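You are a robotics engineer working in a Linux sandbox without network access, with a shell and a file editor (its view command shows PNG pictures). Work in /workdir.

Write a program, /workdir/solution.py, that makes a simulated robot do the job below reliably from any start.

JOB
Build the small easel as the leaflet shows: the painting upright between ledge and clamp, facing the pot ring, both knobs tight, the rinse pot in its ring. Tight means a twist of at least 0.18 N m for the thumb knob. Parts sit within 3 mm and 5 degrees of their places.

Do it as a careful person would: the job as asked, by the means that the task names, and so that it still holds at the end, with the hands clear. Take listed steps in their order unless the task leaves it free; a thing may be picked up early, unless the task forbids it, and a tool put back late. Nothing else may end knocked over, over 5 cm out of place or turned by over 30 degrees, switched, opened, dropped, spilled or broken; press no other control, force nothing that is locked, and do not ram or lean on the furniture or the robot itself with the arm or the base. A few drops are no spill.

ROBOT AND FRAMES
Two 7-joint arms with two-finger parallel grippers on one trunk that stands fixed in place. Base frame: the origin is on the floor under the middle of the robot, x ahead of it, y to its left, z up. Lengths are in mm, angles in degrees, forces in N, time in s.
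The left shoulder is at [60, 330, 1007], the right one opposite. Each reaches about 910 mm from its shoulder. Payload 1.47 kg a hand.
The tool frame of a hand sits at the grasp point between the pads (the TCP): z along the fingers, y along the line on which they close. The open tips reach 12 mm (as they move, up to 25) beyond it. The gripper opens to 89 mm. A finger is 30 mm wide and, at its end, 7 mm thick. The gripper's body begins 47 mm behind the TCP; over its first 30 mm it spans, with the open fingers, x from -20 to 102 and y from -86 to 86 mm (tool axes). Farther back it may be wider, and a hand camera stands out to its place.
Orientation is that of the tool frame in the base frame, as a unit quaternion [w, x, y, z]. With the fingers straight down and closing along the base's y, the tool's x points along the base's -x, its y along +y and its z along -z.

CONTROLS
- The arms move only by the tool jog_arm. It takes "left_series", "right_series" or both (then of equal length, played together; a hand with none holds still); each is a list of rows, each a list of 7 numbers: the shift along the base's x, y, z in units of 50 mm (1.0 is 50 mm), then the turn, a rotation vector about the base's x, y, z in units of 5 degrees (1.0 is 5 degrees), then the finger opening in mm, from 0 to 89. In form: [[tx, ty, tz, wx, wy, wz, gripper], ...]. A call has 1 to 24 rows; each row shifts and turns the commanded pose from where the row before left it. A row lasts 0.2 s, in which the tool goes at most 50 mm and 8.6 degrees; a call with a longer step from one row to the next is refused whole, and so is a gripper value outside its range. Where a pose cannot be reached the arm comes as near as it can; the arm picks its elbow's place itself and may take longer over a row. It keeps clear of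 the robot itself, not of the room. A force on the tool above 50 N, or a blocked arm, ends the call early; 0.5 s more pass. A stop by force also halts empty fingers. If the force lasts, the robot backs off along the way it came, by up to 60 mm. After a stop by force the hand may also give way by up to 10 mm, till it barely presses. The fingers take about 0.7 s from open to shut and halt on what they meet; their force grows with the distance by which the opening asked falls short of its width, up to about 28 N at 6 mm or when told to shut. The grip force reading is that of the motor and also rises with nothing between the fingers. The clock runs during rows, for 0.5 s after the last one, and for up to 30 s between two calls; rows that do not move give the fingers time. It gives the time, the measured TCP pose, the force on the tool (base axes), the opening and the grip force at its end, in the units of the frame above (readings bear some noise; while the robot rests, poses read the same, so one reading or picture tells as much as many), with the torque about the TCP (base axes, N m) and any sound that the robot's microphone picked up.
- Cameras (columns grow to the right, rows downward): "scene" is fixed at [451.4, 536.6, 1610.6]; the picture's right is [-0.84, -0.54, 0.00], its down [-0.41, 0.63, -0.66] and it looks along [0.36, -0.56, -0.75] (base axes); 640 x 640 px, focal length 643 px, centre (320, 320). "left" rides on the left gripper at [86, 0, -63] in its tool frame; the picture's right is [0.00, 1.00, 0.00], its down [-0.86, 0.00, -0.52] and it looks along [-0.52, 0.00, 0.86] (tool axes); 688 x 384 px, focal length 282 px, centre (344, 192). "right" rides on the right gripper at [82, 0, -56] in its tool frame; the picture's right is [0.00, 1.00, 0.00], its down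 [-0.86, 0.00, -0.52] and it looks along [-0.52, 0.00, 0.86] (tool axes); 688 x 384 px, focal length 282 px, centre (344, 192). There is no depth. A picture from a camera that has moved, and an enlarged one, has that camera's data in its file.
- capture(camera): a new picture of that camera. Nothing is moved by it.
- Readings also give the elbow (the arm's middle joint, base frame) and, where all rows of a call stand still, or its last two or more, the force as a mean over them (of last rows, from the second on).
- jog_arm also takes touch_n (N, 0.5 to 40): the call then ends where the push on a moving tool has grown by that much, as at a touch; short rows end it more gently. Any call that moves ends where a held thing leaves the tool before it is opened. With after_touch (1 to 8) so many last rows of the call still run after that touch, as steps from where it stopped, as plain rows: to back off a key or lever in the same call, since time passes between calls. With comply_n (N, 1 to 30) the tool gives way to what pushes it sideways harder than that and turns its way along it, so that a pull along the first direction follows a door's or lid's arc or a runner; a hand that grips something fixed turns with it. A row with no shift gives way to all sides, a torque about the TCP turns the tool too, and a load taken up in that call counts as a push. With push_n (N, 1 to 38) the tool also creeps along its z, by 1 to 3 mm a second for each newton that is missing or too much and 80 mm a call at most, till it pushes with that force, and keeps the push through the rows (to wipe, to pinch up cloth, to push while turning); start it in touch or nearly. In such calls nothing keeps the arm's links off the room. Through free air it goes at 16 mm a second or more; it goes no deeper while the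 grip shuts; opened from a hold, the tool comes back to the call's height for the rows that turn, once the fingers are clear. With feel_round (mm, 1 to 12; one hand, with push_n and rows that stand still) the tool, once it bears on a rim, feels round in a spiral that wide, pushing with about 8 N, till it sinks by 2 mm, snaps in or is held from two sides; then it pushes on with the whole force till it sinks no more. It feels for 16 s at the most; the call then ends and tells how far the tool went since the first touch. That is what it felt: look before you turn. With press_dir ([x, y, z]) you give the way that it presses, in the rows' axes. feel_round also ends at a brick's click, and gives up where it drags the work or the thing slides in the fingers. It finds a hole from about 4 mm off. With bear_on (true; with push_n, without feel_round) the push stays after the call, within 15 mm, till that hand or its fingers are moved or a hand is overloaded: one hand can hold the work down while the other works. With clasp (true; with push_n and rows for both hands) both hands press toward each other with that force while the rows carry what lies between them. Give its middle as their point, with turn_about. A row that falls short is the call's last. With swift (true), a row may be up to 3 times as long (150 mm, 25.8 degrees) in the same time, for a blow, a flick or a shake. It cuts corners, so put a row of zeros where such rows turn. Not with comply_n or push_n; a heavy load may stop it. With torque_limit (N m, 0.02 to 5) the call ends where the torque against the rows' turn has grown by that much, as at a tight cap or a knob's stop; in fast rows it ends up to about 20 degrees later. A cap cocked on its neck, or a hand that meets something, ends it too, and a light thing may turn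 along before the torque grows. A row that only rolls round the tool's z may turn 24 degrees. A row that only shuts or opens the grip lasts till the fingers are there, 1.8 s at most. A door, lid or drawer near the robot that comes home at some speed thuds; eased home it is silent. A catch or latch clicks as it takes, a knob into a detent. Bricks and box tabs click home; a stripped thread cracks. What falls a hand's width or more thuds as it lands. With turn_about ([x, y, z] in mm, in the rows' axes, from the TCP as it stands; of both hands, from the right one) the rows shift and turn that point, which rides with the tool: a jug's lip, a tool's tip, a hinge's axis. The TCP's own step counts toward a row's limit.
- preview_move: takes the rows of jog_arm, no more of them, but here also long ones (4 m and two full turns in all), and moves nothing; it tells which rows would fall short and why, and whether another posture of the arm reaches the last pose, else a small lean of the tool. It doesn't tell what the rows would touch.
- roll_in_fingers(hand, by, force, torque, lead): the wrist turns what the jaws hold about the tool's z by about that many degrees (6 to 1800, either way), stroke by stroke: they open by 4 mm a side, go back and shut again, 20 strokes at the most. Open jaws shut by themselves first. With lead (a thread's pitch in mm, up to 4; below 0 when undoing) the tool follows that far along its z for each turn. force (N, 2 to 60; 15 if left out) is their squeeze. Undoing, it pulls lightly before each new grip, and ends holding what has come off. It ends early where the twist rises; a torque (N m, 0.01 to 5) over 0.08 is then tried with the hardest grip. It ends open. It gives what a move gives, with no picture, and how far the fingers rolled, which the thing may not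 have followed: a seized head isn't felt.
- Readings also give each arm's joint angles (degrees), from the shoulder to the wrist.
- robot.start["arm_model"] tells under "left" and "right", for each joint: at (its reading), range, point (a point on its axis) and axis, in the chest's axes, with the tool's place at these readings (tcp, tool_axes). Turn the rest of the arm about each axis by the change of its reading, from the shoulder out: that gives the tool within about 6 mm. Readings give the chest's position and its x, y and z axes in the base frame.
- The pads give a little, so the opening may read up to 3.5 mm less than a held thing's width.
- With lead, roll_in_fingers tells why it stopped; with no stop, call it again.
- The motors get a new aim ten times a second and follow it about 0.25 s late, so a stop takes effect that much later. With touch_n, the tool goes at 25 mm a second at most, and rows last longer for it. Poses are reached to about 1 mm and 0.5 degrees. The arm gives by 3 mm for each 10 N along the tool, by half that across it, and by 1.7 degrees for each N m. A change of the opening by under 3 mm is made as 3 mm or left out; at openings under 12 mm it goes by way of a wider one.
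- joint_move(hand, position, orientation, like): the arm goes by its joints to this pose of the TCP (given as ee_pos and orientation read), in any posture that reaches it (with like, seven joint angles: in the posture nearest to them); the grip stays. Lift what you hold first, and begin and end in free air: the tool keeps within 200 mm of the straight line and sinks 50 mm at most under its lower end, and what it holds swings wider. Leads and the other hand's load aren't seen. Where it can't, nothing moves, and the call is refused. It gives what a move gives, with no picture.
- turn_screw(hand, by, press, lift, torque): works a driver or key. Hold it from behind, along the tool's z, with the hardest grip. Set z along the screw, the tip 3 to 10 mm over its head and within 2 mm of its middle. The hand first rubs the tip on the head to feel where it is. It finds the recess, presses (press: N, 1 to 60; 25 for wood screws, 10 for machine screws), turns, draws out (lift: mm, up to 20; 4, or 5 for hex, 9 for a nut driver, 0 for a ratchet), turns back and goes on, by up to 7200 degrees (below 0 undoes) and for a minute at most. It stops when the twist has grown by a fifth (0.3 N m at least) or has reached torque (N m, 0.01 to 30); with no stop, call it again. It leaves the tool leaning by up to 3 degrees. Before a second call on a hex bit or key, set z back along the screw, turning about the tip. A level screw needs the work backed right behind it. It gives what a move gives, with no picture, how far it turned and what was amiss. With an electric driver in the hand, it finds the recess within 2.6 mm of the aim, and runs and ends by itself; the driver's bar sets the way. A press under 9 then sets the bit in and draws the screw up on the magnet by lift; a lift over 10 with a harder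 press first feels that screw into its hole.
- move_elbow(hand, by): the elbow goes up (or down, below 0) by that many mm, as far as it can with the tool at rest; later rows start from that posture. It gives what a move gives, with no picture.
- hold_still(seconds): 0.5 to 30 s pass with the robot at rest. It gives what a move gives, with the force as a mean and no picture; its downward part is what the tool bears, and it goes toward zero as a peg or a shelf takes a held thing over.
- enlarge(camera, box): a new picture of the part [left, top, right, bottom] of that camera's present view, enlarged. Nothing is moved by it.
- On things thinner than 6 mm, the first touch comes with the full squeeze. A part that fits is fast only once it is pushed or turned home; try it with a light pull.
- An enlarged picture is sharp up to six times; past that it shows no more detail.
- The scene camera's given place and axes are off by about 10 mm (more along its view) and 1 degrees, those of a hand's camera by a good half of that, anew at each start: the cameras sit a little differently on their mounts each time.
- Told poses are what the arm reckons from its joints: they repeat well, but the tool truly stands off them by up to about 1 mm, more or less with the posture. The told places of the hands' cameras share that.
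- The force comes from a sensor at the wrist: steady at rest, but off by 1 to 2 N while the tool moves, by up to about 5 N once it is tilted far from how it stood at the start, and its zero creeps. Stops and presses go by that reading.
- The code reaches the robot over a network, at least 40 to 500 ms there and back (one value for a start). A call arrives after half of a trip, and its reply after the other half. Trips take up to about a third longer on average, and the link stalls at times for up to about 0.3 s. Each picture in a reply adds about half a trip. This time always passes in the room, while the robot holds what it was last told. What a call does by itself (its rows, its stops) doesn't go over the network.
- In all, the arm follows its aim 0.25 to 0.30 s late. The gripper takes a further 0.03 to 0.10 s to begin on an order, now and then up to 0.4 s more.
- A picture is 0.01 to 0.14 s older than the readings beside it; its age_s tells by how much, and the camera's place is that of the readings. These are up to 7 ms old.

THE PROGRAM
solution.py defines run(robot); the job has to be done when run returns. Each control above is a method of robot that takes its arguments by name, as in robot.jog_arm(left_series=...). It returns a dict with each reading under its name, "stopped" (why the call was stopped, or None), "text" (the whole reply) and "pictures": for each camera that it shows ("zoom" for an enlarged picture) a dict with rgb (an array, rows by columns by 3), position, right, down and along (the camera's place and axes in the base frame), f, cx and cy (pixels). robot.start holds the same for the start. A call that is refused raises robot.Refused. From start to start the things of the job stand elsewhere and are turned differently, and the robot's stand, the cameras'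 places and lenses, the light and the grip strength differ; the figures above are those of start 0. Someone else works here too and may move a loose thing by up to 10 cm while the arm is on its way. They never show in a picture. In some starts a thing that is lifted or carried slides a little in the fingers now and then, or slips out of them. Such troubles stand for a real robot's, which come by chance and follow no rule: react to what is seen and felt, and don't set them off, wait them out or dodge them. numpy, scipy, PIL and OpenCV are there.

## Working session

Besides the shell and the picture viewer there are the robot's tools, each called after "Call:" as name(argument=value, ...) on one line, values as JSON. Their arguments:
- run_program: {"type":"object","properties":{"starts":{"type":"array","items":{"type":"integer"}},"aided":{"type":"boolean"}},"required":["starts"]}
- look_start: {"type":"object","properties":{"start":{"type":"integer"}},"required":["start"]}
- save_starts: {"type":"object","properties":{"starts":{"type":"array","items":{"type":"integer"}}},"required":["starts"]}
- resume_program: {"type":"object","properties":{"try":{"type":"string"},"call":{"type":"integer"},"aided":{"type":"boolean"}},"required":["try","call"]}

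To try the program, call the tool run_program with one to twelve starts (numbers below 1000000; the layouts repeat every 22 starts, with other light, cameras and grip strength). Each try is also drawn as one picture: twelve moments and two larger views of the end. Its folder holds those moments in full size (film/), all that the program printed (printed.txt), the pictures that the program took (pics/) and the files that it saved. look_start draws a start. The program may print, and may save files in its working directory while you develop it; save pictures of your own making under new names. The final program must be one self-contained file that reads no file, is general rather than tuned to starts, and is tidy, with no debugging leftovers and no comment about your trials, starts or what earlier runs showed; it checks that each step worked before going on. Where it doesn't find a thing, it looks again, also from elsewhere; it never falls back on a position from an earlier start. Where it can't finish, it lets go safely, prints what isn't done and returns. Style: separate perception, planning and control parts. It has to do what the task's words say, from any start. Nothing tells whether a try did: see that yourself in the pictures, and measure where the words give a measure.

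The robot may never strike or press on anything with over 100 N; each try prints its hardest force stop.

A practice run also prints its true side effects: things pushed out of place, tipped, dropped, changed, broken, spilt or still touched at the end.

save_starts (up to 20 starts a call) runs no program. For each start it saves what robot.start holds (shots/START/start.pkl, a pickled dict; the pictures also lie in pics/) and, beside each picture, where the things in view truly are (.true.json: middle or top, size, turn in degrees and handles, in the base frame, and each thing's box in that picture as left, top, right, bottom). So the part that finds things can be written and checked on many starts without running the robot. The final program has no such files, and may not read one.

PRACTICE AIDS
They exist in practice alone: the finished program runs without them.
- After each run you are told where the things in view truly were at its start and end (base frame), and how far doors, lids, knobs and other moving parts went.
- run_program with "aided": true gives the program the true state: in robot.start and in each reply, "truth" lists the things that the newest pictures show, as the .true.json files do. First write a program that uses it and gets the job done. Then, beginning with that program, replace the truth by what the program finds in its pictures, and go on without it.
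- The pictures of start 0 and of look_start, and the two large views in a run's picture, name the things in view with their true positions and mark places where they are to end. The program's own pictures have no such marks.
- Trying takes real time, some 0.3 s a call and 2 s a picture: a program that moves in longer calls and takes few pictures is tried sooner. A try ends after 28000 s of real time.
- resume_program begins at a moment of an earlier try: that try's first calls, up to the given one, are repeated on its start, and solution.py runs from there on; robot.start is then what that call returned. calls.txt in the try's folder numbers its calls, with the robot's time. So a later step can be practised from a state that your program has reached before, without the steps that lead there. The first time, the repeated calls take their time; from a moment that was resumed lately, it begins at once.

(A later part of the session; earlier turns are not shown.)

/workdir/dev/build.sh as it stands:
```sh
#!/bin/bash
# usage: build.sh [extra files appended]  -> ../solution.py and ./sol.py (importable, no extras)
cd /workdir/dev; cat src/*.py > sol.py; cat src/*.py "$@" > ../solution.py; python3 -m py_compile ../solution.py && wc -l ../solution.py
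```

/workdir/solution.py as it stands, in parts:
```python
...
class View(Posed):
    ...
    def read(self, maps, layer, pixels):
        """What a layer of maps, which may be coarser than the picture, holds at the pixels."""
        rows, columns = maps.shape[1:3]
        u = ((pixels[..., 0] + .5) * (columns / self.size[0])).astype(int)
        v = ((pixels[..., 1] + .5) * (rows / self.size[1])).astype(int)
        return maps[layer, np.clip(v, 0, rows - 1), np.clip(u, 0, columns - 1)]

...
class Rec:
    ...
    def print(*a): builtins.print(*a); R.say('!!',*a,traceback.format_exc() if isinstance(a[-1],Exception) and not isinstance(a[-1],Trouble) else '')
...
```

```bash
cd /workdir/dev; cp -r src src_035; cat src/20_robot.py src/30_perception.py
```

```text
# ======================================================================================
# Robot model: kinematics and the room that an arm takes up
# ======================================================================================
HANDS = ("left", "right")
OTHER = dict(left="right", right="left")
JOINT_LOW = np.array([-175, -116, -175, -3, -175, -42, -175.])
JOINT_HIGH = np.array([175, 118, 175, 181, 175, 178, 175.])
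EASY_LOW = np.array([-100, -42, -90, 40, -150, -70, -150.])      # postures that are preferred
EASY_HIGH = np.array([100, 85, 90, 145, 150, 105, 150.])
LINKS = np.array([[0, 0, 0], [0, 0, 293], [52.5, 0, 0], [-77.5, 0, 342.5], [0, 0, 0],
                  [-76, 0, 97], [0, 0, 149.8]])
LINK_BALLS = np.array([     # joint, place in its frame, radius; the links bow to one side
    [1, 0, 0, 0, 70], [1, 0, 30, 100, 70], [1, 0, 0, 215, 68], [3, 0, -15, 0, 66], [3, 0, 75, 0, 54],
    [3, -25, 85, 55, 42], [3, -55, 65, 115, 42], [3, -77, -5, 105, 52], [3, -77, 10, 160, 52],
    [4, 0, 0, -135, 52], [4, 0, 50, -90, 38], [4, 0, 70, -45, 34], [4, 0, 50, 0, 50],
    [5, 0, -22, 0, 54], [5, -60, 0, 0, 52]])
TOOL_AXES = np.diag([-1., -1, 1])
FULL_GAP = 89.


def about(axis, radians):
    """Rotation matrices about the y (1) or z (2) axis."""
    i, j = (axis + 1) % 3, (axis + 2) % 3
    R = np.zeros(np.shape(radians) + (3, 3))
    R[..., i, i] = R[..., j, j] = np.cos(radians)
    R[..., j, i] = np.sin(radians)
    R[..., i, j] = -R[..., j, i]
    R[..., axis, axis] = 1
    return R


def finger_tip(gap):
    """How far the finger tips reach beyond the TCP at this opening."""
    return np.sqrt(55. ** 2 - (gap / 2 - 9) ** 2) - 30


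def finger_boxes(gap):
    tip, y = finger_tip(gap), gap / 2
    return [box((-x, side * y0, z0), (x, side * y1, z1)) for side in (-1, 1)
            for x, y0, y1, z0, z1 in ((16, y, y + 7, tip - 42, tip),
                                      (10, y + 7, y + 14, tip - 42, tip - 9),
                                      (16, y + 2, y + 24, -55, tip - 40),
                                      (8, y + 20, max(y + 44, 60), -85, tip - 50))]


class Arm:
    """One arm with its hand and camera: its model and its last known state."""

    def __init__(self, name, model, chest, lens):
        self.name = name
        self.shoulder = np.add(chest, model["point"][0])
        self.sense = np.sign(model["axis"][0][2])    # the arms are mirror images
        self.told_lens = lens       # camera pose in the tool frame, as told
        self.lens_error = np.eye(4)
        self.joint_errors = np.zeros(7)     # how far the joints truly stand off their readings
        self.told = None            # the joint angles and the tool pose as last read
        self.q = self.T = self.force = None
        self.gap = FULL_GAP
        self.held = self.in_hand = self.held_gap = None     # a thing, its pose in the tool frame

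    @property
    def lens(self):
        return self.told_lens @ self.lens_error

    def drift(self, readings):
        """The move that takes the hand from its told pose to its true one at these joint readings."""
        told, true = self.forward(np.array([readings, readings + self.joint_errors]))[0]
        return true @ inv(told)

    def stand_at(self, readings, told_pose):
        self.told = readings, told_pose
        self.q, self.T = readings + self.joint_errors, self.drift(readings) @ told_pose

    def lost_hold(self):
        """Whether the fingers have shut past the width of what they held."""
        return self.held is not None and self.gap < self.held_gap - 4

    def forward(self, q):
        """Tool poses, and the joints' points and frames, for joint angles (..., 7)."""
        q = np.radians(q)
        R, p = np.eye(3), np.broadcast_to(self.shoulder, q.shape[:-1] + (3,))
        points, frames = [], []
        for j in range(7):
            R = R @ (about(1, q[..., j]) if j % 2 else about(2, self.sense * q[..., j]))
            points.append(p)
            frames.append(R)
            p = p + R @ LINKS[j]
        T = np.zeros(q.shape[:-1] + (4, 4))
        T[..., :3, :3], T[..., :3, 3], T[..., 3, 3] = R @ TOOL_AXES, p, 1
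        return T, np.stack(points, -2), np.stack(frames, -3)

    def joint_axes(self, frames):
        """The joints' axes (..., 7, 3) from their frames."""
        return np.where(np.arange(7)[:, None] % 2, frames[..., 1], self.sense * frames[..., 2])

    def inverse(self, T):
        """Postures that reach the tool pose T, one set for each angle of the last joint."""
        q7 = np.radians(np.arange(-170, 171, 2.5))
        R6 = T[:3, :3] @ TOOL_AXES @ about(2, -self.sense * q7)
        reach = T[:3, 3] - R6 @ (LINKS[5] + LINKS[6]) - self.shoulder
        upper, fore = LINKS[1] + LINKS[2], LINKS[3]
        bend = ((reach ** 2).sum(1) - upper @ upper - fore @ fore) / (2 * norm(upper) * norm(fore))
        ok = np.abs(bend) < 1
        q7, R6, reach = q7[ok], R6[ok], reach[ok]
        q4 = np.arccos(bend[ok]) + np.arctan2(upper[0], upper[2]) - np.arctan2(fore[0], fore[2])
        in6 = np.einsum("nij,ni->nj", R6, reach)
        lean = (about(1, -q4) @ upper + fore)[:, 2] / np.hypot(in6[:, 0], in6[:, 2])
        found = []
        for wrist, shoulder in itertools.product((1, -1), repeat=2):
            q6 = np.arctan2(-in6[:, 0], in6[:, 2]) + wrist * np.arccos(np.clip(lean, -1, 1))
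            R5 = R6 @ about(1, -q6)
            in5 = np.einsum("nij,ni->nj", R5, reach)
            q5 = np.arctan2(in5[:, 1], -in5[:, 0])
            R3 = R5 @ about(2, -q5) @ about(1, -q4)
            q1 = np.arctan2(shoulder * R3[:, 1, 2], shoulder * R3[:, 0, 2])
            q2 = shoulder * np.arccos(np.clip(R3[:, 2, 2], -1, 1))
            q3 = np.arctan2(shoulder * R3[:, 2, 1], -shoulder * R3[:, 2, 0])
            s = self.sense
            q = np.degrees(np.stack([s * q1, q2, s * q3, q4, s * q5, q6, q7], 1))
            q[:, 5] = (q[:, 5] + 180) % 360 - 180
            found.append(q[(np.abs(lean) <= 1) & ((q > JOINT_LOW) & (q < JOINT_HIGH)).all(1)])
        return np.concatenate(found)

    def follow(self, q, goal, rounds=4):
        """Moves postures (n, 7) by the least change to a nearby pose; also tells which arrive."""
        for k in range(rounds + 1):
            T, points, frames = self.forward(q)
            D = goal[:3, :3] @ T[:, :3, :3].transpose(0, 2, 1)
            spin = (D - D.transpose(0, 2, 1))[:, (2, 0, 1), (1, 2, 0)] / 2
            error = np.c_[(goal[:3, 3] - T[:, :3, 3]) / 300, spin]
            if k == rounds:
                return q, norm(error, axis=1) < .004
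            axes = self.joint_axes(frames)
            J = np.concatenate([np.cross(axes, T[:, None, :3, 3] - points) / 300, axes], 2)
            gain = np.linalg.solve(J.transpose(0, 2, 1) @ J + 1e-3 * np.eye(6), error[..., None])
            q = q + np.degrees(J @ gain)[..., 0]

    def hand_balls(self, gap):
        """Balls (x, y, z, radius) that cover the hand, in the tool frame."""
        tip, y = finger_tip(gap), gap / 2
        balls = []
        for s in (-1, 1):
            balls += [(x, s * (y + 3.5), tip - z, 3.5)
                      for x in (-12.5, -4, 4, 12.5) for z in (3.5, 12, 22, 34)]
            balls += [(x, s * (y + 8), tip - z, 6) for x in (-5, 5) for z in (15, 26)]
            balls += [(0, s * (y + 14), tip - 46, 16), (0, s * (y + 28), tip - 62, 14),
                      (0, s * max(y + 30, 46), -68, 13), (0, s * 26, -70, 25),
                      (0, s * 20, -98, 31), (0, s * 12, -130, 39), (0, s * 12, -168, 42)]
            balls += [(13 * s, v, -57, 10) for v in (-40, -20, 0, 20, 40)]
            balls += [(-42, 7 * s, z, 14) for z in (-94, -112)]
        camera = apply(self.lens, (0, 0, -20))
        balls += [(*camera, 22), (0, 0, -205, 46), (0, 0, -240, 52)]
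        balls += [(*(camera + t * (np.array([35, 0, -125]) - camera)), 9) for t in (.4, .6, .8)]
        return np.array(balls, float)

    def link_balls(self, q):
        """Balls (..., n, 4) that cover the arm from the shoulder to the wrist."""
        _, points, frames = self.forward(q)
        joint, offset = LINK_BALLS[:, 0].astype(int), LINK_BALLS[:, 1:4] * [1, -self.sense, 1]
        centres = points[..., joint, :] + (frames[..., joint, :, :] @ offset[..., None])[..., 0]
        radii = np.broadcast_to(LINK_BALLS[:, 4:], centres.shape[:-1] + (1,))
        return np.concatenate([centres, radii], -1)

    def load_balls(self):
        """The hand and what it holds, in the tool frame."""
        hand = self.hand_balls(self.gap)
        return np.vstack([hand, carried(self.in_hand, self.held.shape.balls)]) if self.held else hand

    def balls(self):
        """The arm, its hand and what it holds, where they now are."""
        return np.vstack([self.link_balls(self.q), carried(self.T, self.load_balls())])


# ======================================================================================
# Perception: part models are matched to the edges and colours in the pictures
# ======================================================================================
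class Freedom:
    """An unknown small shift and turn, with the size that each of its six parts may have."""

    def __init__(self, *sizes):
        self.sizes, self.x = np.maximum(sizes, 1e-3), np.zeros(6)


class Posed:
    """A pose that rides on freedoms; each acts in the axes of the frame given with it."""

    def __init__(self, T, *links):
        self.first, self.links = T, list(links)

    @property
    def T(self):
        T = self.first
        for freedom, F in self.links:
            T = F @ twist(freedom.x) @ inv(F) @ T
        return T


class Model(Posed):
    """A thing whose pose is being fitted."""

    def __init__(self, thing, *links):
        super().__init__(thing.T, *links)
        self.thing, self.shape = thing, thing.shape


def on_table(thing, shift_size, turn_size):
    """A model that may slide and turn on the table."""
    return Model(thing, (Freedom(shift_size, shift_size, .3, .2, .2, turn_size), pose(thing.middle)))


def camera_pose(picture):
    u, _, vt = np.linalg.svd(np.array([picture["right"], picture["down"], picture["along"]]).T)
    return pose(picture["position"], u @ vt)


class View(Posed):
    """A picture, its camera's pose, and what of the robot was in the way."""

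    def __init__(self, picture, camera, world):
        super().__init__(None)
        self.camera, self.told = camera, camera_pose(picture)
        self.arm = world.arms.get(camera)
        self.readings = self.arm.told[0] if self.arm else None
        self.settle(world)
        self.rgb = np.asarray(picture["rgb"])
        self.size = np.array(self.rgb.shape[1::-1])
        self.f, self.centre = picture["f"], np.array([picture["cx"], picture["cy"]]) - .5
        self.image = cv2.GaussianBlur(np.sqrt(self.rgb.astype(np.float32) + 8), (0, 0), .8)
        self.boxes, self.balls = world.robot_screens(camera)
        self.table_colour = world.table_colours.get(camera)
        self.depth = max(self.told[2, 3] - TABLE_Z, 200)    # of what is looked at
        self.maps = {}

    def settle(self, world):
        """Sets the view where the present calibration puts its camera."""
        drift = self.arm.drift(self.readings) if self.arm else np.eye(4)
        self.first, self.links = drift @ self.told @ world.lens_errors[self.camera], []

    def project(self, points):
        """Pixels of points in the base frame, and their depths."""
        T = self.T
        local = (points - T[:3, 3]) @ T[:3, :3]
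        depth = np.maximum(local[..., 2], 1.)
        return local[..., :2] / depth[..., None] * self.f + self.centre, depth

    def shows(self, points, border=3):
        pixels, depth = self.project(points)
        return (depth > 20) & ((pixels > border) & (pixels < self.size - 1 - border)).all(-1)

    def read(self, maps, layer, pixels):
        """What a layer of maps, which may be coarser than the picture, holds at the pixels."""
        rows, columns = maps.shape[1:3]
        u = ((pixels[..., 0] + .5) * (columns / self.size[0])).astype(int)
        v = ((pixels[..., 1] + .5) * (rows / self.size[1])).astype(int)
        return maps[layer, np.clip(v, 0, rows - 1), np.clip(u, 0, columns - 1)]

    def measure_table(self):
        """The table's colour in this picture, or None if it shows too little of it."""
        points = np.mgrid[500:900:8, -550:450:8, TABLE_Z:TABLE_Z + 1].reshape(3, -1).T
        points = points[self.shows(points)]
        points = points[~hidden(points, self.T[:3, 3], self.boxes, self.balls)]
        if len(points) < 900:
            return None
        colours = self.read(self.rgb[None], 0, self.project(points)[0])
        level = colours.sum(1)
        return np.median(colours[level > np.percentile(level, 25)], 0)

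    def tints(self):
        smooth = cv2.GaussianBlur(self.rgb.astype(np.float32), (0, 0), 1.2)
        ratio = np.log(smooth / np.float32(self.table_colour) + .06) - .06
        return ratio @ np.array([[1 / 3, 1, 0], [1 / 3, -1, -1], [1 / 3, 0, 1]], np.float32)

    def paint_maps(self):
        """For each paint, how well (0 to 255) each pixel goes with it."""
        if "paint" not in self.maps:
            tints = self.tints()
            misfit = np.array([(((tints - mean) / spread) ** 2).sum(-1)
                               for mean, spread in PAINTS.values()], np.float32)
            likely = (1 + misfit / 6) ** -3
            likely /= likely[:-2].max(0) + .01      # linen and brass rule no other paint out
            self.maps["paint"] = (255 * np.minimum(likely, 1)).round().astype(np.uint8)
        return self.maps["paint"]

    def edge_maps(self, slack):
        """For eight directions, how strong (0 to 255) an edge lies within `slack` of each pixel."""
        if "edges" not in self.maps:
            gx, gy = (cv2.Sobel(self.image, cv2.CV_32F, k, 1 - k, scale=1 / 8) for k in (1, 0))
            xx, xy, yy = (gx * gx).sum(-1), (gx * gy).sum(-1), (gy * gy).sum(-1)
            strength = np.clip((np.sqrt(xx + yy) - .06) / .25, 0, 1)
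            across = np.arctan2(2 * xy, xx - yy)
            self.maps["edges"] = [(255 * strength * np.maximum(0, -np.cos(across - k * np.pi / 4)) ** 2)
                                  .astype(np.uint8) for k in range(8)]
        slack = min((1, 2, 3, 5, 8, 13), key=lambda size: abs(size - slack))
        if slack not in self.maps:
            disc = cv2.getStructuringElement(cv2.MORPH_ELLIPSE, (slack // 2 * 2 + 1,) * 2)
            soft = [cv2.GaussianBlur(cv2.dilate(m, disc), (0, 0), slack / 2) for m in self.maps["edges"]]
            self.maps[slack] = np.array([cv2.resize(m, tuple(self.size // (1 + (slack > 2)))) for m in soft])
        return self.maps[slack]

    def is_free(self, pixels):
        """Which pixels lie in the picture and are not taken up by the robot."""
        if "free" not in self.maps:
            v, u = np.mgrid[2:self.size[1]:4, 2:self.size[0]:4]
            rays = np.c_[(np.c_[u.ravel(), v.ravel()] - self.centre) / self.f, np.ones(u.size)]
            T = self.T
            far = T[:3, 3] + unit(rays) @ T[:3, :3].T * self.depth
            free = ~hidden(far, T[:3, 3], self.boxes, self.balls).reshape(u.shape)
            free = cv2.erode(free.astype(np.uint8), np.ones((3, 3), np.uint8))
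            free = cv2.resize(free, tuple(self.size), interpolation=cv2.INTER_NEAREST) > 0
            self.maps["free"] = np.pad(free[2:-2, 2:-2], 2)[None]
        return self.read(self.maps["free"], 0, pixels)


def outline(edges, T, eye):
    """Edge samples for poses (..., 4, 4): their points and tangents, and which face the eye."""
    R = np.swapaxes(T[..., :3, :3], -1, -2)
    to_eye = unit(((eye - T[..., None, :3, 3]) @ T[..., :3, :3]) - edges[:, :3])
    facing = np.maximum((edges[:, 6:9] * to_eye).sum(-1), (edges[:, 9:12] * to_eye).sum(-1)) > .12
    points = edges[:, :3] + edges[:, 12:] * unit(to_eye[..., (1, 0, 2)] * [-1, 1, 0])
    return points @ R + T[..., None, :3, 3], edges[:, 3:6] @ R, facing | (edges[:, 12] != 0)


def solids_of(shape, T):
    return [(T @ B, half) for B, half in shape.solids]


def in_sight(view, shape, T, screens):
    """Which edge samples of a shape at the pose T the view shows."""
    eye = view.T[:3, 3]
    points, _, seen = outline(shape.edges, T, eye)
    seen &= view.shows(points)
    seen[seen] = ~hidden(points[seen], eye, view.boxes + screens + solids_of(shape, T), view.balls)
    return seen


def find_edges(view, points, tangents, reach):
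    """Looks across each sample for an edge within `reach` mm.

    Gives the direction looked in, how many pixels off the edge lies, and how clear it is.
    """
    pixels, depth = view.project(points)
    along = unit(view.project(points + tangents)[0] - pixels)
    across = along[:, ::-1] * [-1, 1]
    span = np.clip(reach * view.f / depth, 2, 40)[:, None]
    steps = np.arange(-int(span.max()) - 2, int(span.max()) + 2.1, .5)
    profile = 0
    for k in (-2, 0, 2):
        at = pixels[:, None] + across[:, None] * steps[:, None] + k * along[:, None]
        profile += cv2.remap(view.image, at.astype(np.float32), None, cv2.INTER_LINEAR,
                             borderMode=cv2.BORDER_REPLICATE) / 3
    slope, steps = norm(profile[:, 2:] - profile[:, :-2], axis=2), steps[1:-1]
    inner = slope[:, 1:-1]
    peaks = (inner >= slope[:, :-2]) & (inner > slope[:, 2:]) & (np.abs(steps[1:-1]) <= span)
    merit = peaks * np.minimum(inner, 1.2) * np.exp(-.85 * (steps[1:-1] / span) ** 2)
    k, row = merit.argmax(1) + 1, np.arange(len(points))
    a, b, c = slope[row, k - 1], slope[row, k], slope[row, k + 1]
    off = steps[k] + np.clip(.25 * (a - c) / np.minimum(a - 2 * b + c, -1e-6), -.5, .5)
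    return across, off, np.clip((b - .12) / .3, 0, 1) * (merit.max(1) > 0)


def fit(views, models, screens=(), reaches=(4, 2.5, 1.5, 1, .8)):
    """Adjusts the freedoms of views and models till the models' edges lie on the pictures' edges.

    Each model gets `seen`, the number of its samples in sight, and `support`, the share of them
    that have an edge; each freedom gets `doubt`, what is left of its sizes.
    """
    freedoms = list({id(f): f for item in [*views, *models] for f, _ in item.links}.values())
    column = {id(f): slice(6 * k, 6 * k + 6) for k, f in enumerate(freedoms)}
    stiffness = np.concatenate([f.sizes for f in freedoms]) ** -2.
    for reach in reaches:
        poses, rows = [model.T for model in models], []
        for model, T in zip(models, poses):
            others = list(screens) + [b for m, P in zip(models, poses) if m is not model
                                      for b in solids_of(m.shape, P)]
            model.seen = model.support = 0
            for view in views:
                seen, C = in_sight(view, model.shape, T, others), view.T
                if not seen.any():
                    continue
                points, tangents, _ = outline(model.shape.edges[seen], T, C[:3, 3])
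                across, off, clear = find_edges(view, points, tangents, reach)
                pixels, depth = view.project(points)
                pull = np.c_[across, -(across * (pixels - view.centre)).sum(1) / view.f] @ C[:3, :3].T
                scale = depth / view.f      # mm to a pixel
                J = np.zeros((len(points), len(stiffness)))
                for sign, links in ((1, model.links), (-1, view.links)):
                    for freedom, F in links:
                        lever = np.radians(np.cross(points - F[:3, 3], pull))
                        J[:, column[id(freedom)]] += sign * np.c_[pull @ F[:3, :3], lever @ F[:3, :3]]
                noise = np.hypot(.25, .4 * scale)
                rows.append(np.c_[J, off * scale, clear, noise])
                model.seen += len(points)
                model.support += (clear * (np.abs(off * scale) < 2.2 * noise)).sum()
            model.support /= max(model.seen, 1)
        if not rows:
            rows = [np.ones((1, len(stiffness) + 3)) * np.r_[0 * stiffness, 0, 0, 1]]
        rows = np.concatenate(rows)
        J, (off, clear, noise) = rows[:, :-3], rows[:, -3:].T
        x, step = np.concatenate([f.x for f in freedoms]), np.zeros(len(stiffness))
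        for _ in range(6):
            width = np.maximum(noise, reach / 4)
            weight = clear / (1 + ((off - J @ step) / width) ** 2) / (6 * noise ** 2)
            information = J.T @ (J * weight[:, None]) + np.diag(stiffness)
            step = np.linalg.solve(information, J.T @ (weight * off) - stiffness * x)
        doubt = np.sqrt(np.diag(np.linalg.inv(information)))
        for freedom in freedoms:
            freedom.x = freedom.x + step[column[id(freedom)]]
            freedom.doubt = doubt[column[id(freedom)]]
```

```bash
cd /workdir/dev; cat src/32_search.py; ./build.sh; awk 'length>110{print FILENAME": "FNR": "length}' ../solution.py; python3 - <<'EOF'
import ast,re,collections
src=open('/workdir/solution.py').read(); t=ast.parse(src)
names=[n.name for n in ast.walk(t) if isinstance(n,(ast.FunctionDef,ast.ClassDef))]
for n in t.body:
    if isinstance(n,ast.Assign):
        for x in ast.walk(n.targets[0]):
            if isinstance(x,ast.Name): names.append(x.id)
for n in set(names):
    if len(re.findall(r'\b'+n+r'\b',src))<2 and not n.startswith('__'): print('unused',n)
for f in ast.walk(t):
    if isinstance(f,ast.FunctionDef):
        st={x.id for x in ast.walk(f) if isinstance(x,ast.Name) and isinstance(x.ctx,ast.Store)}|{a.arg for a in f.args.args}
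        ld={x.id for x in ast.walk(f) if isinstance(x,ast.Name) and isinstance(x.ctx,ast.Load)}
        u=st-ld-{'_','self'}
        if u: print(f.name,u)
EOF
```

```text
def some(rows, most):
    picks = np.linspace(0, len(rows) - 1, min(most, len(rows))).round().astype(int)
    return rows[picks] if isinstance(rows, np.ndarray) else [rows[k] for k in picks]


def paint_match(views, shape, poses, most=40):
    """For poses (n, 4, 4), how well the colours of the shape's lit faces agree with the pictures."""
    skin = shape.skin
    lit = ((skin[:, 3:6] @ poses[0, 2, :3] > .4)
           | np.isin(skin[:, 6], [list(PAINTS).index(paint) for paint in UPRIGHT_PAINTS]))
    skin, R = some(skin[lit], most), poses[:, :3, :3].transpose(0, 2, 1)
    points, normals = skin[:, :3] @ R + poses[:, None, :3, 3], skin[:, 3:6] @ R
    total, count = np.full(len(poses), .3), np.ones(len(poses))
    for view in views if len(skin) else []:
        pixels = view.project(points)[0]
        seen = view.is_free(pixels) & (((view.T[:3, 3] - points) * normals).sum(-1) > 0)
        total += (view.read(view.paint_maps(), skin[:, 6].astype(int), pixels) * seen).sum(1) / 255
        count += seen.sum(1)
    return total / count


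def edge_match(views, samples, poses, slack):
    """For poses (n, 4, 4), how well each view's edge samples lie on edges, to `slack` mm."""
    total, count = np.zeros(len(poses)), np.zeros(len(poses))
    for view, edges in zip(views, samples):
        if len(edges):
            points, tangents, facing = outline(edges, poses, view.T[:3, 3])
            pixels, depth = view.project(points)
            along = view.project(points + tangents)[0] - pixels
            layer = np.round(np.arctan2(along[..., 1], along[..., 0]) * 8 / np.pi).astype(int) % 8
            seen = facing & view.is_free(pixels)
            maps = view.edge_maps(slack * view.f / np.median(depth[:, 0]))
            total += (view.read(maps, layer, pixels) * seen).sum(1) / 255
            count += seen.sum(1)
    return total / (count + .08 * max(map(len, samples)) + 1)


def jittered(poses, axes, pivot, sizes, n, chance):
    """Each pose and n - 1 others near it, shifted along the axes and turned about its pivot."""
    x = chance.normal(size=(len(poses), n, 6)) * sizes
    x[:, 0] = 0
    x, poses = x.reshape(-1, 6), np.repeat(poses, n, 0)
    spot = poses[:, :3, :3] @ pivot + poses[:, :3, 3] + x[:, :3] @ axes.T
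    spin = Rotation.from_rotvec(np.radians(x[:, 3:]) @ axes.T).as_matrix()
    poses[:, :3, :3] = spin @ poses[:, :3, :3]
    poses[:, :3, 3] = spot - poses[:, :3, :3] @ pivot
    return poses


def best_apart(poses, scores, pivot, most, distance):
    """The numbers of the best poses that are not alike."""
    order = np.argsort(-scores)[:40 * most]
    marks = np.c_[poses[order, :3, :3] @ pivot + poses[order, :3, 3],
                  poses[order, :3, :3].reshape(-1, 9) * 25]
    kept, left = [], np.ones(len(order), bool)
    while left.any() and len(kept) < most:
        k = left.argmax()
        kept.append(order[k])
        left &= norm(marks - marks[k], axis=1) > distance
    return kept


def climb(score, poses, axes, pivot, sizes, slack, tries):
    """Improves each of the poses by ever smaller chance steps; gives them with their scores."""
    chance = np.random.default_rng(1)
    for share in (1, .65, .4, .25, .15):
        near = jittered(poses, axes, pivot, np.multiply(sizes, share), tries, chance)
        scores = score(near, max(slack * share, .8)).reshape(len(poses), tries)
        poses = near[scores.argmax(1) + tries * np.arange(len(poses))]
    return poses, scores.max(1)


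def candidates(views, shape, rest, spots, boxes, most):
    """The likeliest poses, best first, of a shape that rests on a spot and beside the boxes."""
    period = 360 / (sum(S[2, 2] > 0 for S in shape.same) if abs(rest[2, 2]) > .99 else 1)
    step = np.clip(900 / shape.radius, 7.5, 22.5)
    upward = shape.edges[(shape.edges[:, 6:9] + shape.edges[:, 9:12]) @ rest[2, :3] > -1.5]

    def score(poses, slack, n=90):
        edges = edge_match(views, [some(upward, n)] * len(views), poses, slack)
        return edges * (.15 + paint_match(views, shape, poses, n // 3))

    kept, scores = [], []
    for yaw in np.arange(0, period - 1, step):
        poses = moved(turn(Z, yaw) @ rest, spots)
        poses = poses[np.argsort(-paint_match(views, shape, poses, 9))[:max(len(spots) // 5, 300)]]
        room = box_distances(carried(poses, some(shape.balls, 7))[..., :3], boxes).min((1, 2))
        kept.append(poses[room > -2])
        scores.append(score(kept[-1], 7, 44) if len(kept[-1]) else [])
    poses, scores = np.concatenate(kept), np.concatenate(scores)
    if not len(poses):
        return poses
    poses = poses[best_apart(poses, scores, shape.middle, 10 * most, 14)]
    poses, scores = climb(score, poses, np.eye(3), shape.middle, (5, 5, 0, 0, 0, step / 2), 5, 14)
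    return poses[best_apart(poses, scores, shape.middle, most, 12)]


Find = namedtuple("Find", "weight quality share thing")
USUAL_WAY, ANY_WAY = slice(1), slice(None)      # which of a part's ways of lying are tried
FOUND = .45     # the least quality, of 1, of a part that counts as seen


def judge(views, model, screens, trust=.7):
    """Fits a model and tells how well it then agrees with the views, and how much they show of it.

    `trust` is what its edges count for where its colours are wrong, as they are in a shadow.
    """
    fit(views, [model], screens, (3, 2, 1.2))
    paint = paint_match(views, model.shape, model.T[None])[0]
    quality = model.support * min(1, trust + .85 * paint) * model.seen / (model.seen + 8)
    share = model.seen / len(model.shape.edges)
    return Find((quality - .3) * share, quality, share, Thing(model.thing.kind, model.T))


def finds(views, kind, spots, known, rests=USUAL_WAY, most=4, shape=None, trust=.3):
    """Where a part may rest on the spots, beside the known things; best first."""
    shape, found = shape or SHAPES[kind], []
    boxes = [box((0, 0, 0), (1, 1, 1))] + [b for thing in known for b in thing.boxes()]
    screens = [b for thing in known for b in solids_of(thing.shape, thing.T)]
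    for k, rest in list(enumerate(shape.rests))[rests]:
        level = spots + Z * STAND_FOOT * (kind == "painting" and k == 0)
        for T in candidates(views, shape, rest, level, boxes, most):
            find = judge(views, on_table(Thing(kind, T, shape), 4, 4), screens, trust)
            if not any(overlap(find.thing, other) for other in known):
                found.append(find._replace(weight=find.weight - .04 * bool(k) * find.share))
    return sorted(found, key=lambda find: -find.weight)


def grid(lo, hi, step=9., height=TABLE_Z):
    return np.mgrid[lo[0]:hi[0]:step, lo[1]:hi[1]:step, height:height + 1].reshape(3, -1).T


def onto_plates(spots, things):
    """The spots on the table, with those under a flat thing raised onto it."""
    spots = spots.copy()
    for B, half in (thing.boxes()[0] for thing in things if thing.kind in ("base", "ledge", "clamp")):
        top = B[2, 3] + np.abs(B[2, :3]) @ half
        if top < TABLE_Z + 25:
            spots[box_distances(spots + Z * 10, [(B, half)])[:, 0] < 0, 2] = top
    return spots


def overlap(a, b):
    """Whether two things would take up the same room."""
    return min(clearance(carried(a.T, a.shape.balls), b.boxes()),
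               clearance(carried(b.T, b.shape.balls), a.boxes())) < -4


def search(views, kinds, spots, known, rests=USUAL_WAY):
    """Finds parts of these kinds (a kind is named once for each) that lie beside the known things."""
    wanted, found = list(kinds), []
    while wanted:
        best = [find for kind in dict.fromkeys(wanted)
                for find in finds(views, kind, spots, known + found, rests)[:1]
                if find.quality > FOUND and find.share > .8]
        if not best:
            break
        for find in sorted(best, key=lambda find: -find.weight):
            if not any(overlap(find.thing, other) for other in found):
                wanted.remove(find.thing.kind)
                found.append(find.thing)
    return found


def faces_wrong_way(views, painting, screens):
    """Whether the views show the painting's strong colours on its back, and its bare side in front."""
    votes = 0
    for view in views:
        eye = view.T[:3, 3]
        side = np.sign(apply(inv(painting.T), eye)[1])
        points = apply(painting.T, [(x, side * 8.5, z) for x in range(-78, 79, 6) for z in range(42, 121, 6)])
        seen = (view.shows(points) & (unit(eye - points) @ painting.T[:3, 1] * side > .15)
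                & ~hidden(points, eye, view.boxes + screens, view.balls))
        if seen.sum() > 30:
            colours = view.read(view.rgb[None], 0, view.project(points[seen])[0])
            red, _, blue = (colours / view.table_colour + .03).T
            votes += side * seen.sum() * np.clip(np.median(np.log(red / blue)) - 1.1, -1, 1)
    return votes > 0


def find_table_edge(views):
    """How far ahead the table begins, where that is farthest."""
    x, y = np.mgrid[380:620:3., -400:201:20.]
    points = np.stack([x, y, np.full(x.shape, TABLE_Z)], -1)
    total, count = np.zeros(x.shape), np.full(x.shape, .1)
    for view in views:
        pixels = view.project(points)[0]
        seen = view.is_free(pixels)
        total += view.read(view.paint_maps(), list(PAINTS).index("table"), pixels) * seen / 255
        count += seen
    wood = (total / count).mean(1)
    return x[8 + np.argmax([wood[k:k + 8].mean() - wood[k - 8:k].mean() for k in range(8, len(x) - 8)]), 0]


def fit_robot(world, views, models, reaches, offsets=None):
    """Fits the models together with how each camera sits on its mount and how far each joint is off.

    `offsets` are first guesses of how far off each view is, as moves in the base frame.
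    """
    lenses = {camera: Freedom(10, 10, 20, 1.2, 1.2, 1.2) for camera in world.lens_errors}
    joints = {hand: [Freedom(0, 0, 0, 0, 0, .12) for _ in range(7)] for hand in HANDS}
    for camera, lens in lenses.items():
        lens.x = step_between(np.eye(4), world.lens_errors[camera])
    for hand, arm in world.arms.items():
        for joint, error in zip(joints[hand], arm.joint_errors):
            joint.x[5] = error
    for view, offset in zip(views, offsets or [np.eye(4)] * len(views)):
        wobble = Freedom(*np.repeat((.3, .03) if view.arm else (.06, .006), 3))
        wobble.x = step_between(np.eye(4), inv(view.T) @ offset @ view.T)
        view.links = [(lenses[view.camera], view.told), (wobble, view.T)]
        view.first = view.told
        if view.arm:
            _, points, frames = view.arm.forward(view.readings)
            hinges = map(frame, points, frames[:, :, 0], view.arm.joint_axes(frames))
            view.links += list(zip(joints[view.camera], hinges))[::-1]
    fit(views, models, reaches=reaches)
    world.lens_errors = {camera: twist(lens.x) for camera, lens in lenses.items()}
    for hand, arm in world.arms.items():
        arm.lens_error = world.lens_errors[hand]
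        arm.joint_errors = np.array([joint.x[5] for joint in joints[hand]])
        arm.stand_at(*arm.told)
    for view in views:
        view.settle(world)
    for model in models:
        model.thing.T = model.T


def misplacement(views, things):
    """The one move of all the things that lays them best on views from one place; also their models.

    Edges that run side by side can hold a fit in a wrong place, so it starts from several distances.
    """
    middle, options = things[0].middle, []
    for farther in (0, -.015, .015, -.03, .03):
        freedom = Freedom(20, 20, 20, 2, 2, 2)
        freedom.x[:3] = farther * (middle - views[0].T[:3, 3])
        models = [Model(thing, (freedom, pose(middle))) for thing in things]
        fit(views, models, reaches=(8, 6, 4, 3, 2, 1.5, 1))
        options.append(models)
    models = max(options, key=lambda models: sum(model.support * model.seen for model in models))
    return models[0].T @ inv(things[0].T), models


def base_in(view):
    """The base as one view alone shows it, or None."""
    base = finds([view], "base", grid((540, -330), (900, 160), 12), [], most=2)[0].thing
    model, = misplacement([view], [base])[1]
    view.maps.clear()
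    return Thing("base", model.T) if model.support > .62 and model.seen > 120 else None


def calibrate(world, views):
    """Finds the base, and from it how the cameras and joints sit; None if the views do not agree on it."""
    found = [(view, base_in(view)) for view in views if view.table_colour is not None]
    found = [(view, base) for view, base in found if base]
    cameras = [view.camera for view, _ in found]
    if "scene" not in cameras or min(map(cameras.count, HANDS)) < 2:
        return None
    middles = np.array([base.middle for _, base in found])
    typical = found[norm(middles - np.median(middles, 0), axis=1).argmin()][1].T
    base = Thing("base", flat(typical))
    found = [(view, own) for view, own in found if apart(own.T, base.T)[1] < 8]
    model = on_table(base, 20, 4)
    fit_robot(world, [view for view, _ in found], [model], (1.5, 1.5, 1, 1),
              [base.T @ inv(own.T) for _, own in found])
    return base if model.support > .6 else None


def recalibrate(world, views):
    """Improves the calibration, and the poses of the parts, with all the parts that are found."""
    parts = [thing for thing in world.things if thing.kind not in ("leaflet", "stand")]
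    scenes = [view for view in views if not view.arm]
    world.lens_errors["scene"] = inv(misplacement(scenes, parts)[0] @ scenes[0].told) @ scenes[0].T
    for view in views:
        view.settle(world)
    fit_robot(world, views, [on_table(thing, 3, 3) for thing in parts], (4, 3, 2, 1.5, 1, 1))
2717 ../solution.py
```

```bash
cd /workdir/dev; ./build.sh; md5sum ../solution.py; tail -5 ../solution.py
```

```text
2717 ../solution.py
4867fbbdfa5c2c1d02660e6640fb50c6  ../solution.py
            print("The easel is built.")


def run(robot):
    Job(robot).run()
```

Call:
run_program(starts=[95,96,97,98,99,100,101,102])

```text
start 95: the program ran to its end; ended at 1022 s after 442 calls; force stops 0; side effects: none; picture: runs/036_start95/film.png
truly, at the start (base frame, mm): easel base middle [666.0, -99.0, 769.0], turned -112.0 degrees; easel mast middle [653.0, 76.0, 748.0], turned -91.0 degrees; spacer block middle [528.0, 130.0, 753.0], turned -71.0 degrees; easel mast middle [670.0, -276.0, 748.0], turned -91.0 degrees; spacer block middle [527.0, 215.0, 753.0], turned -112.0 degrees; canvas ledge middle [739.0, 159.0, 750.0], turned 2.0 degrees; balloon painting middle [866.0, -421.0, 813.0], turned -72.0 degrees; canvas clamp middle [588.0, -347.0, 750.0], turned 9.0 degrees; head rail middle [604.0, -471.0, 747.0], turned 6.0 degrees; rinse pot middle [784.0, 289.0, 765.0], turned -77.0 degrees; thumb knob middle [580.0, 145.0, 749.0], turned -106.0 degrees; thumb knob middle [720.0, 324.0, 749.0], turned -63.0 degrees
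truly, at the end (base frame, mm): easel base middle [603.0, -85.0, 769.0], turned 20.0 degrees; easel mast middle [538.0, -64.0, 889.0], turned -160.0 degrees; spacer block middle [543.0, -79.0, 807.0], turned -70.0 degrees; easel mast middle [641.0, -27.0, 889.0], turned 20.0 degrees; spacer block middle [647.0, -42.0, 807.0], turned -70.0 degrees; canvas ledge middle [596.0, -63.0, 832.0], turned 20.0 degrees; balloon painting middle [595.0, -59.0, 901.0], turned 20.0 degrees; canvas clamp middle [586.0, -38.0, 966.0], turned 20.0 degrees; head rail middle [581.0, -25.0, 1002.0], turned 20.0 degrees; rinse pot middle [689.0, -114.0, 781.0], turned -8.0 degrees; thumb knob middle [529.0, -41.0, 1017.0], turned -109.0 degrees; thumb knob middle [633.0, -4.0, 1017.0], turned -78.0 degrees; canvas stand middle [857.0, -423.0, 760.0], turned -73.0 degrees
The easel is built.

start 96: the program ran to its end; ended at 991 s after 447 calls; force stops 0; side effects: none; picture: runs/036_start96/film.png
truly, at the start (base frame, mm): easel base middle [707.0, -102.0, 769.0], turned -74.0 degrees; easel mast middle [685.0, 81.0, 748.0], turned -92.0 degrees; spacer block middle [534.0, 143.0, 753.0], turned -58.0 degrees; easel mast middle [709.0, -278.0, 748.0], turned -91.0 degrees; spacer block middle [534.0, 218.0, 753.0], turned -118.0 degrees; canvas ledge middle [735.0, 145.0, 750.0], turned 5.0 degrees; balloon painting middle [928.0, -420.0, 813.0], turned -54.0 degrees; canvas clamp middle [740.0, -355.0, 750.0], turned -15.0 degrees; head rail middle [598.0, -452.0, 747.0], turned -8.0 degrees; rinse pot middle [775.0, 272.0, 765.0], turned -67.0 degrees; thumb knob middle [657.0, 228.0, 749.0], turned -56.0 degrees; thumb knob middle [637.0, 280.0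, 749.0], turned -93.0 degrees
truly, at the end (base frame, mm): easel base middle [605.0, -91.0, 769.0], turned 25.0 degrees; easel mast middle [637.0, -30.0, 889.0], turned -65.0 degrees; spacer block middle [545.0, -91.0, 807.0], turned -65.0 degrees; easel mast middle [538.0, -77.0, 889.0], turned 24.0 degrees; spacer block middle [644.0, -45.0, 807.0], turned -65.0 degrees; canvas ledge middle [596.0, -70.0, 832.0], turned 25.0 degrees; balloon painting middle [595.0, -66.0, 901.0], turned 25.0 degrees; canvas clamp middle [584.0, -47.0, 967.0], turned 25.0 degrees; head rail middle [578.0, -34.0, 1002.0], turned 26.0 degrees; rinse pot middle [693.0, -112.0, 781.0], turned -2.0 degrees; thumb knob middle [528.0, -55.0, 1017.0], turned -143.0 degrees; thumb knob middle [627.0, -8.0, 1017.0], turned -174.0 degrees
The easel is built.

start 97: the program ran to its end; ended at 1009 s after 456 calls; force stops 0; side effects: none; picture: runs/036_start97/film.png
truly, at the start (base frame, mm): easel base middle [651.0, -95.0, 769.0], turned -72.0 degrees; easel mast middle [686.0, 75.0, 748.0], turned -90.0 degrees; spacer block middle [539.0, 181.0, 753.0], turned -111.0 degrees; easel mast middle [642.0, -272.0, 748.0], turned -91.0 degrees; spacer block middle [547.0, 309.0, 753.0], turned -124.0 degrees; canvas ledge middle [694.0, 142.0, 750.0], turned -8.0 degrees; balloon painting middle [825.0, -412.0, 813.0], turned -126.0 degrees; canvas clamp middle [644.0, -352.0, 750.0], turned -9.0 degrees; head rail middle [642.0, -458.0, 747.0], turned 15.0 degrees; rinse pot middle [741.0, 249.0, 765.0], turned -75.0 degrees; thumb knob middle [666.0, 233.0, 749.0], turned -101.0 degrees; thumb knob middle [665.0, 319.0, 749.0], turned -100.0 degrees
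truly, at the end (base frame, mm): easel base middle [606.0, -99.0, 769.0], turned 30.0 degrees; easel mast middle [632.0, -34.0, 889.0], turned -60.0 degrees; spacer block middle [545.0, -103.0, 807.0], turned -150.0 degrees; easel mast middle [537.0, -90.0, 889.0], turned 30.0 degrees; spacer block middle [641.0, -48.0, 807.0], turned -60.0 degrees; canvas ledge middle [594.0, -78.0, 832.0], turned 30.0 degrees; balloon painting middle [591.0, -75.0, 901.0], turned 30.0 degrees; canvas clamp middle [581.0, -55.0, 966.0], turned 30.0 degrees; head rail middle [573.0, -43.0, 1001.0], turned 30.0 degrees; rinse pot middle [694.0, -112.0, 781.0], turned 118.0 degrees; thumb knob middle [525.0, -68.0, 1017.0], turned -144.0 degrees; thumb knob middle [620.0, -13.0, 1017.0], turned 179.0 degrees; canvas stand middle [822.0, -409.0, 760.0], turned -125.0 degrees
Trouble: the pot lies elsewhere
The easel is built.

start 98: the program ran to its end; ended at 1054 s after 486 calls; force stops 0; side effects: none; picture: runs/036_start98/film.png
truly, at the start (base frame, mm): easel base middle [660.0, -86.0, 769.0], turned -92.0 degrees; easel mast middle [669.0, 81.0, 748.0], turned -88.0 degrees; spacer block middle [565.0, 152.0, 753.0], turned -112.0 degrees; easel mast middle [633.0, -255.0, 748.0], turned -96.0 degrees; spacer block middle [594.0, 323.0, 753.0], turned -100.0 degrees; canvas ledge middle [792.0, 147.0, 750.0], turned 5.0 degrees; balloon painting middle [830.0, -393.0, 813.0], turned -61.0 degrees; canvas clamp middle [653.0, -347.0, 750.0], turned -12.0 degrees; head rail middle [613.0, -460.0, 747.0], turned -28.0 degrees; rinse pot middle [758.0, 246.0, 765.0], turned -62.0 degrees; thumb knob middle [642.0, 222.0, 749.0], turned -77.0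 degrees; thumb knob middle [726.0, 330.0, 749.0], turned -110.0 degrees
truly, at the end (base frame, mm): easel base middle [605.0, -86.0, 769.0], turned 20.0 degrees; easel mast middle [539.0, -65.0, 889.0], turned 20.0 degrees; spacer block middle [648.0, -42.0, 807.0], turned -70.0 degrees; easel mast middle [642.0, -27.0, 889.0], turned 20.0 degrees; spacer block middle [544.0, -80.0, 807.0], turned -160.0 degrees; canvas ledge middle [597.0, -64.0, 832.0], turned 20.0 degrees; balloon painting middle [597.0, -59.0, 901.0], turned 20.0 degrees; canvas clamp middle [588.0, -38.0, 966.0], turned 20.0 degrees; head rail middle [583.0, -26.0, 1002.0], turned 21.0 degrees; rinse pot middle [689.0, -114.0, 781.0], turned -6.0 degrees; thumb knob middle [531.0, -41.0, 1017.0], turned -78.0 degrees; thumb knob middle [634.0, -4.0, 1017.0], turned 156.0 degrees; canvas stand middle [830.0, -393.0, 760.0], turned -61.0 degrees
Trouble: the knob lies elsewhere
The easel is built.

start 99: the program ran to its end; ended at 995 s after 448 calls; force stops 0; side effects: none; picture: runs/036_start99/film.png
truly, at the start (base frame, mm): easel base middle [729.0, -106.0, 769.0], turned -74.0 degrees; easel mast middle [733.0, 67.0, 748.0], turned -93.0 degrees; spacer block middle [527.0, 139.0, 753.0], turned -105.0 degrees; easel mast middle [671.0, -280.0, 748.0], turned -92.0 degrees; spacer block middle [617.0, 229.0, 753.0], turned -72.0 degrees; canvas ledge middle [754.0, 148.0, 750.0], turned -5.0 degrees; balloon painting middle [907.0, -341.0, 813.0], turned -129.0 degrees; canvas clamp middle [587.0, -343.0, 750.0], turned 5.0 degrees; head rail middle [745.0, -476.0, 747.0], turned -27.0 degrees; rinse pot middle [733.0, 286.0, 765.0], turned -104.0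 degrees; thumb knob middle [675.0, 220.0, 749.0], turned -83.0 degrees; thumb knob middle [647.0, 304.0, 749.0], turned -119.0 degrees
truly, at the end (base frame, mm): easel base middle [607.0, -84.0, 769.0], turned 25.0 degrees; easel mast middle [540.0, -69.0, 889.0], turned -65.0 degrees; spacer block middle [646.0, -37.0, 807.0], turned -65.0 degrees; easel mast middle [639.0, -23.0, 889.0], turned 25.0 degrees; spacer block middle [546.0, -84.0, 807.0], turned -155.0 degrees; canvas ledge middle [598.0, -63.0, 832.0], turned 25.0 degrees; balloon painting middle [596.0, -59.0, 901.0], turned 25.0 degrees; canvas clamp middle [586.0, -39.0, 966.0], turned 25.0 degrees; head rail middle [580.0, -27.0, 1002.0], turned 26.0 degrees; rinse pot middle [695.0, -106.0, 781.0], turned -19.0 degrees; thumb knob middle [629.0, -1.0, 1017.0], turned -132.0 degrees; thumb knob middle [529.0, -47.0, 1017.0], turned 157.0 degrees
The easel is built.

start 100: the program ran to its end; ended at 1151 s after 521 calls; force stops 0; side effects: none; picture: runs/036_start100/film.png
truly, at the start (base frame, mm): easel base middle [716.0, -80.0, 769.0], turned -92.0 degrees; easel mast middle [703.0, 79.0, 748.0], turned -89.0 degrees; spacer block middle [525.0, 189.0, 753.0], turned -103.0 degrees; easel mast middle [660.0, -271.0, 748.0], turned -92.0 degrees; spacer block middle [572.0, 276.0, 753.0], turned -72.0 degrees; canvas ledge middle [747.0, 145.0, 750.0], turned 3.0 degrees; balloon painting middle [832.0, -435.0, 813.0], turned -63.0 degrees; canvas clamp middle [629.0, -348.0, 750.0], turned 0.0 degrees; head rail middle [618.0, -465.0, 747.0], turned 26.0 degrees; rinse pot middle [773.0, 286.0, 765.0], turned -111.0 degrees; thumb knob middle [601.0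, 144.0, 749.0], turned -100.0 degrees; thumb knob middle [642.0, 236.0, 749.0], turned -56.0 degrees
truly, at the end (base frame, mm): easel base middle [606.0, -86.0, 769.0], turned 25.0 degrees; easel mast middle [639.0, -26.0, 889.0], turned -66.0 degrees; spacer block middle [645.0, -40.0, 807.0], turned -65.0 degrees; easel mast middle [539.0, -72.0, 889.0], turned 23.0 degrees; spacer block middle [545.0, -86.0, 807.0], turned -155.0 degrees; canvas ledge middle [596.0, -66.0, 832.0], turned 25.0 degrees; balloon painting middle [595.0, -62.0, 901.0], turned 25.0 degrees; canvas clamp middle [585.0, -43.0, 967.0], turned 25.0 degrees; head rail middle [579.0, -30.0, 1002.0], turned 25.0 degrees; rinse pot middle [693.0, -108.0, 781.0], turned -38.0 degrees; thumb knob middle [529.0, -51.0, 1018.0], turned 154.0 degrees; thumb knob middle [629.0, -4.0, 1018.0], turned -68.0 degrees; canvas stand middle [832.0, -435.0, 760.0], turned -63.0 degrees
Trouble: the spacer slipped out of the right hand
The easel is built.

start 101: the program ran to its end; ended at 1063 s after 465 calls; force stops 0; side effects: none; picture: runs/036_start101/film.png
truly, at the start (base frame, mm): easel base middle [650.0, -84.0, 769.0], turned -81.0 degrees; easel mast middle [686.0, 75.0, 748.0], turned -90.0 degrees; spacer block middle [590.0, 223.0, 753.0], turned -78.0 degrees; easel mast middle [687.0, -245.0, 748.0], turned -91.0 degrees; spacer block middle [538.0, 240.0, 753.0], turned -107.0 degrees; canvas ledge middle [640.0, 145.0, 750.0], turned -8.0 degrees; balloon painting middle [866.0, -461.0, 813.0], turned -59.0 degrees; canvas clamp middle [648.0, -337.0, 750.0], turned -6.0 degrees; head rail middle [600.0, -464.0, 747.0], turned 1.0 degrees;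 rinse pot middle [761.0, 246.0, 765.0], turned -128.0 degrees; thumb knob middle [650.0, 233.0, 749.0], turned -91.0 degrees; thumb knob middle [801.0, 150.0, 749.0], turned -104.0 degrees
truly, at the end (base frame, mm): easel base middle [604.0, -98.0, 769.0], turned 25.0 degrees; easel mast middle [636.0, -37.0, 889.0], turned -65.0 degrees; spacer block middle [544.0, -98.0, 807.0], turned -155.0 degrees; easel mast middle [537.0, -83.0, 889.0], turned 25.0 degrees; spacer block middle [643.0, -51.0, 807.0], turned 25.0 degrees; canvas ledge middle [595.0, -77.0, 832.0], turned 25.0 degrees; balloon painting middle [592.0, -74.0, 901.0], turned 25.0 degrees; canvas clamp middle [583.0, -53.0, 966.0], turned 25.0 degrees; head rail middle [576.0, -40.0, 1001.0], turned 25.0 degrees; rinse pot middle [692.0, -118.0, 781.0], turned -45.0 degrees; thumb knob middle [626.0, -14.0, 1017.0], turned -92.0 degrees; thumb knob middle [526.0, -61.0, 1017.0], turned 93.0 degrees
The easel is built.

start 102: the program ran to its end; ended at 1032 s after 459 calls; force stops 0; side effects: none; picture: runs/036_start102/film.png
truly, at the start (base frame, mm): easel base middle [736.0, -107.0, 769.0], turned -94.0 degrees; easel mast middle [720.0, 59.0, 748.0], turned -92.0 degrees; spacer block middle [554.0, 221.0, 753.0], turned -106.0 degrees; easel mast middle [655.0, -273.0, 748.0], turned -90.0 degrees; spacer block middle [593.0, 333.0, 753.0], turned -116.0 degrees; canvas ledge middle [657.0, 127.0, 750.0], turned -1.0 degrees; balloon painting middle [888.0, -336.0, 813.0], turned -103.0 degrees; canvas clamp middle [630.0, -342.0, 750.0], turned 0.0 degrees; head rail middle [645.0, -447.0, 747.0], turned 32.0 degrees; rinse pot middle [758.0, 249.0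, 765.0], turned -64.0 degrees; thumb knob middle [648.0, 203.0, 749.0], turned -98.0 degrees; thumb knob middle [649.0, 269.0, 749.0], turned -71.0 degrees
truly, at the end (base frame, mm): easel base middle [605.0, -97.0, 769.0], turned 25.0 degrees; easel mast middle [538.0, -82.0, 889.0], turned 25.0 degrees; spacer block middle [544.0, -96.0, 807.0], turned -66.0 degrees; easel mast middle [637.0, -36.0, 889.0], turned 25.0 degrees; spacer block middle [644.0, -50.0, 807.0], turned -65.0 degrees; canvas ledge middle [595.0, -76.0, 832.0], turned 25.0 degrees; balloon painting middle [592.0, -73.0, 901.0], turned 25.0 degrees; canvas clamp middle [584.0, -52.0, 966.0], turned 25.0 degrees; head rail middle [578.0, -39.0, 1002.0], turned 25.0 degrees; rinse pot middle [692.0, -118.0, 781.0], turned 13.0 degrees; thumb knob middle [527.0, -59.0, 1017.0], turned 167.0 degrees; thumb knob middle [627.0, -13.0, 1017.0], turned -153.0 degrees
The easel is built.
```

```bash
cd /workdir/runs; cp /workdir/solution.py /workdir/dev/final_036.py; ls 036_start95; ls 036_start95/film; cat 036_start95/printed.txt; tail -3 036_start95/calls.txt; grep -l "truly" -r 036_start95 | head; grep -n roll 036_start95/calls.txt | cut -c1-200
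```

```text
calls.txt
film
film.png
pics
printed.txt
solution.py
00_0s.png
01_36s.png
02_100s.png
03_136s.png
04_185s.png
05_239s.png
06_329s.png
07_436s.png
08_650s.png
09_797s.png
10_951s.png
11_1022s.png
The easel is built.
438 1014.5 s enlarge
439 1018.8 s joint_move
440 1022.1 s joint_move
036_start95/solution.py
294:294 556.9 s roll_in_fingers
295:295 617.2 s roll_in_fingers
296:296 642.0 s roll_in_fingers
356:356 796.9 s roll_in_fingers
357:357 856.3 s roll_in_fingers
358:358 880.4 s roll_in_fingers
```

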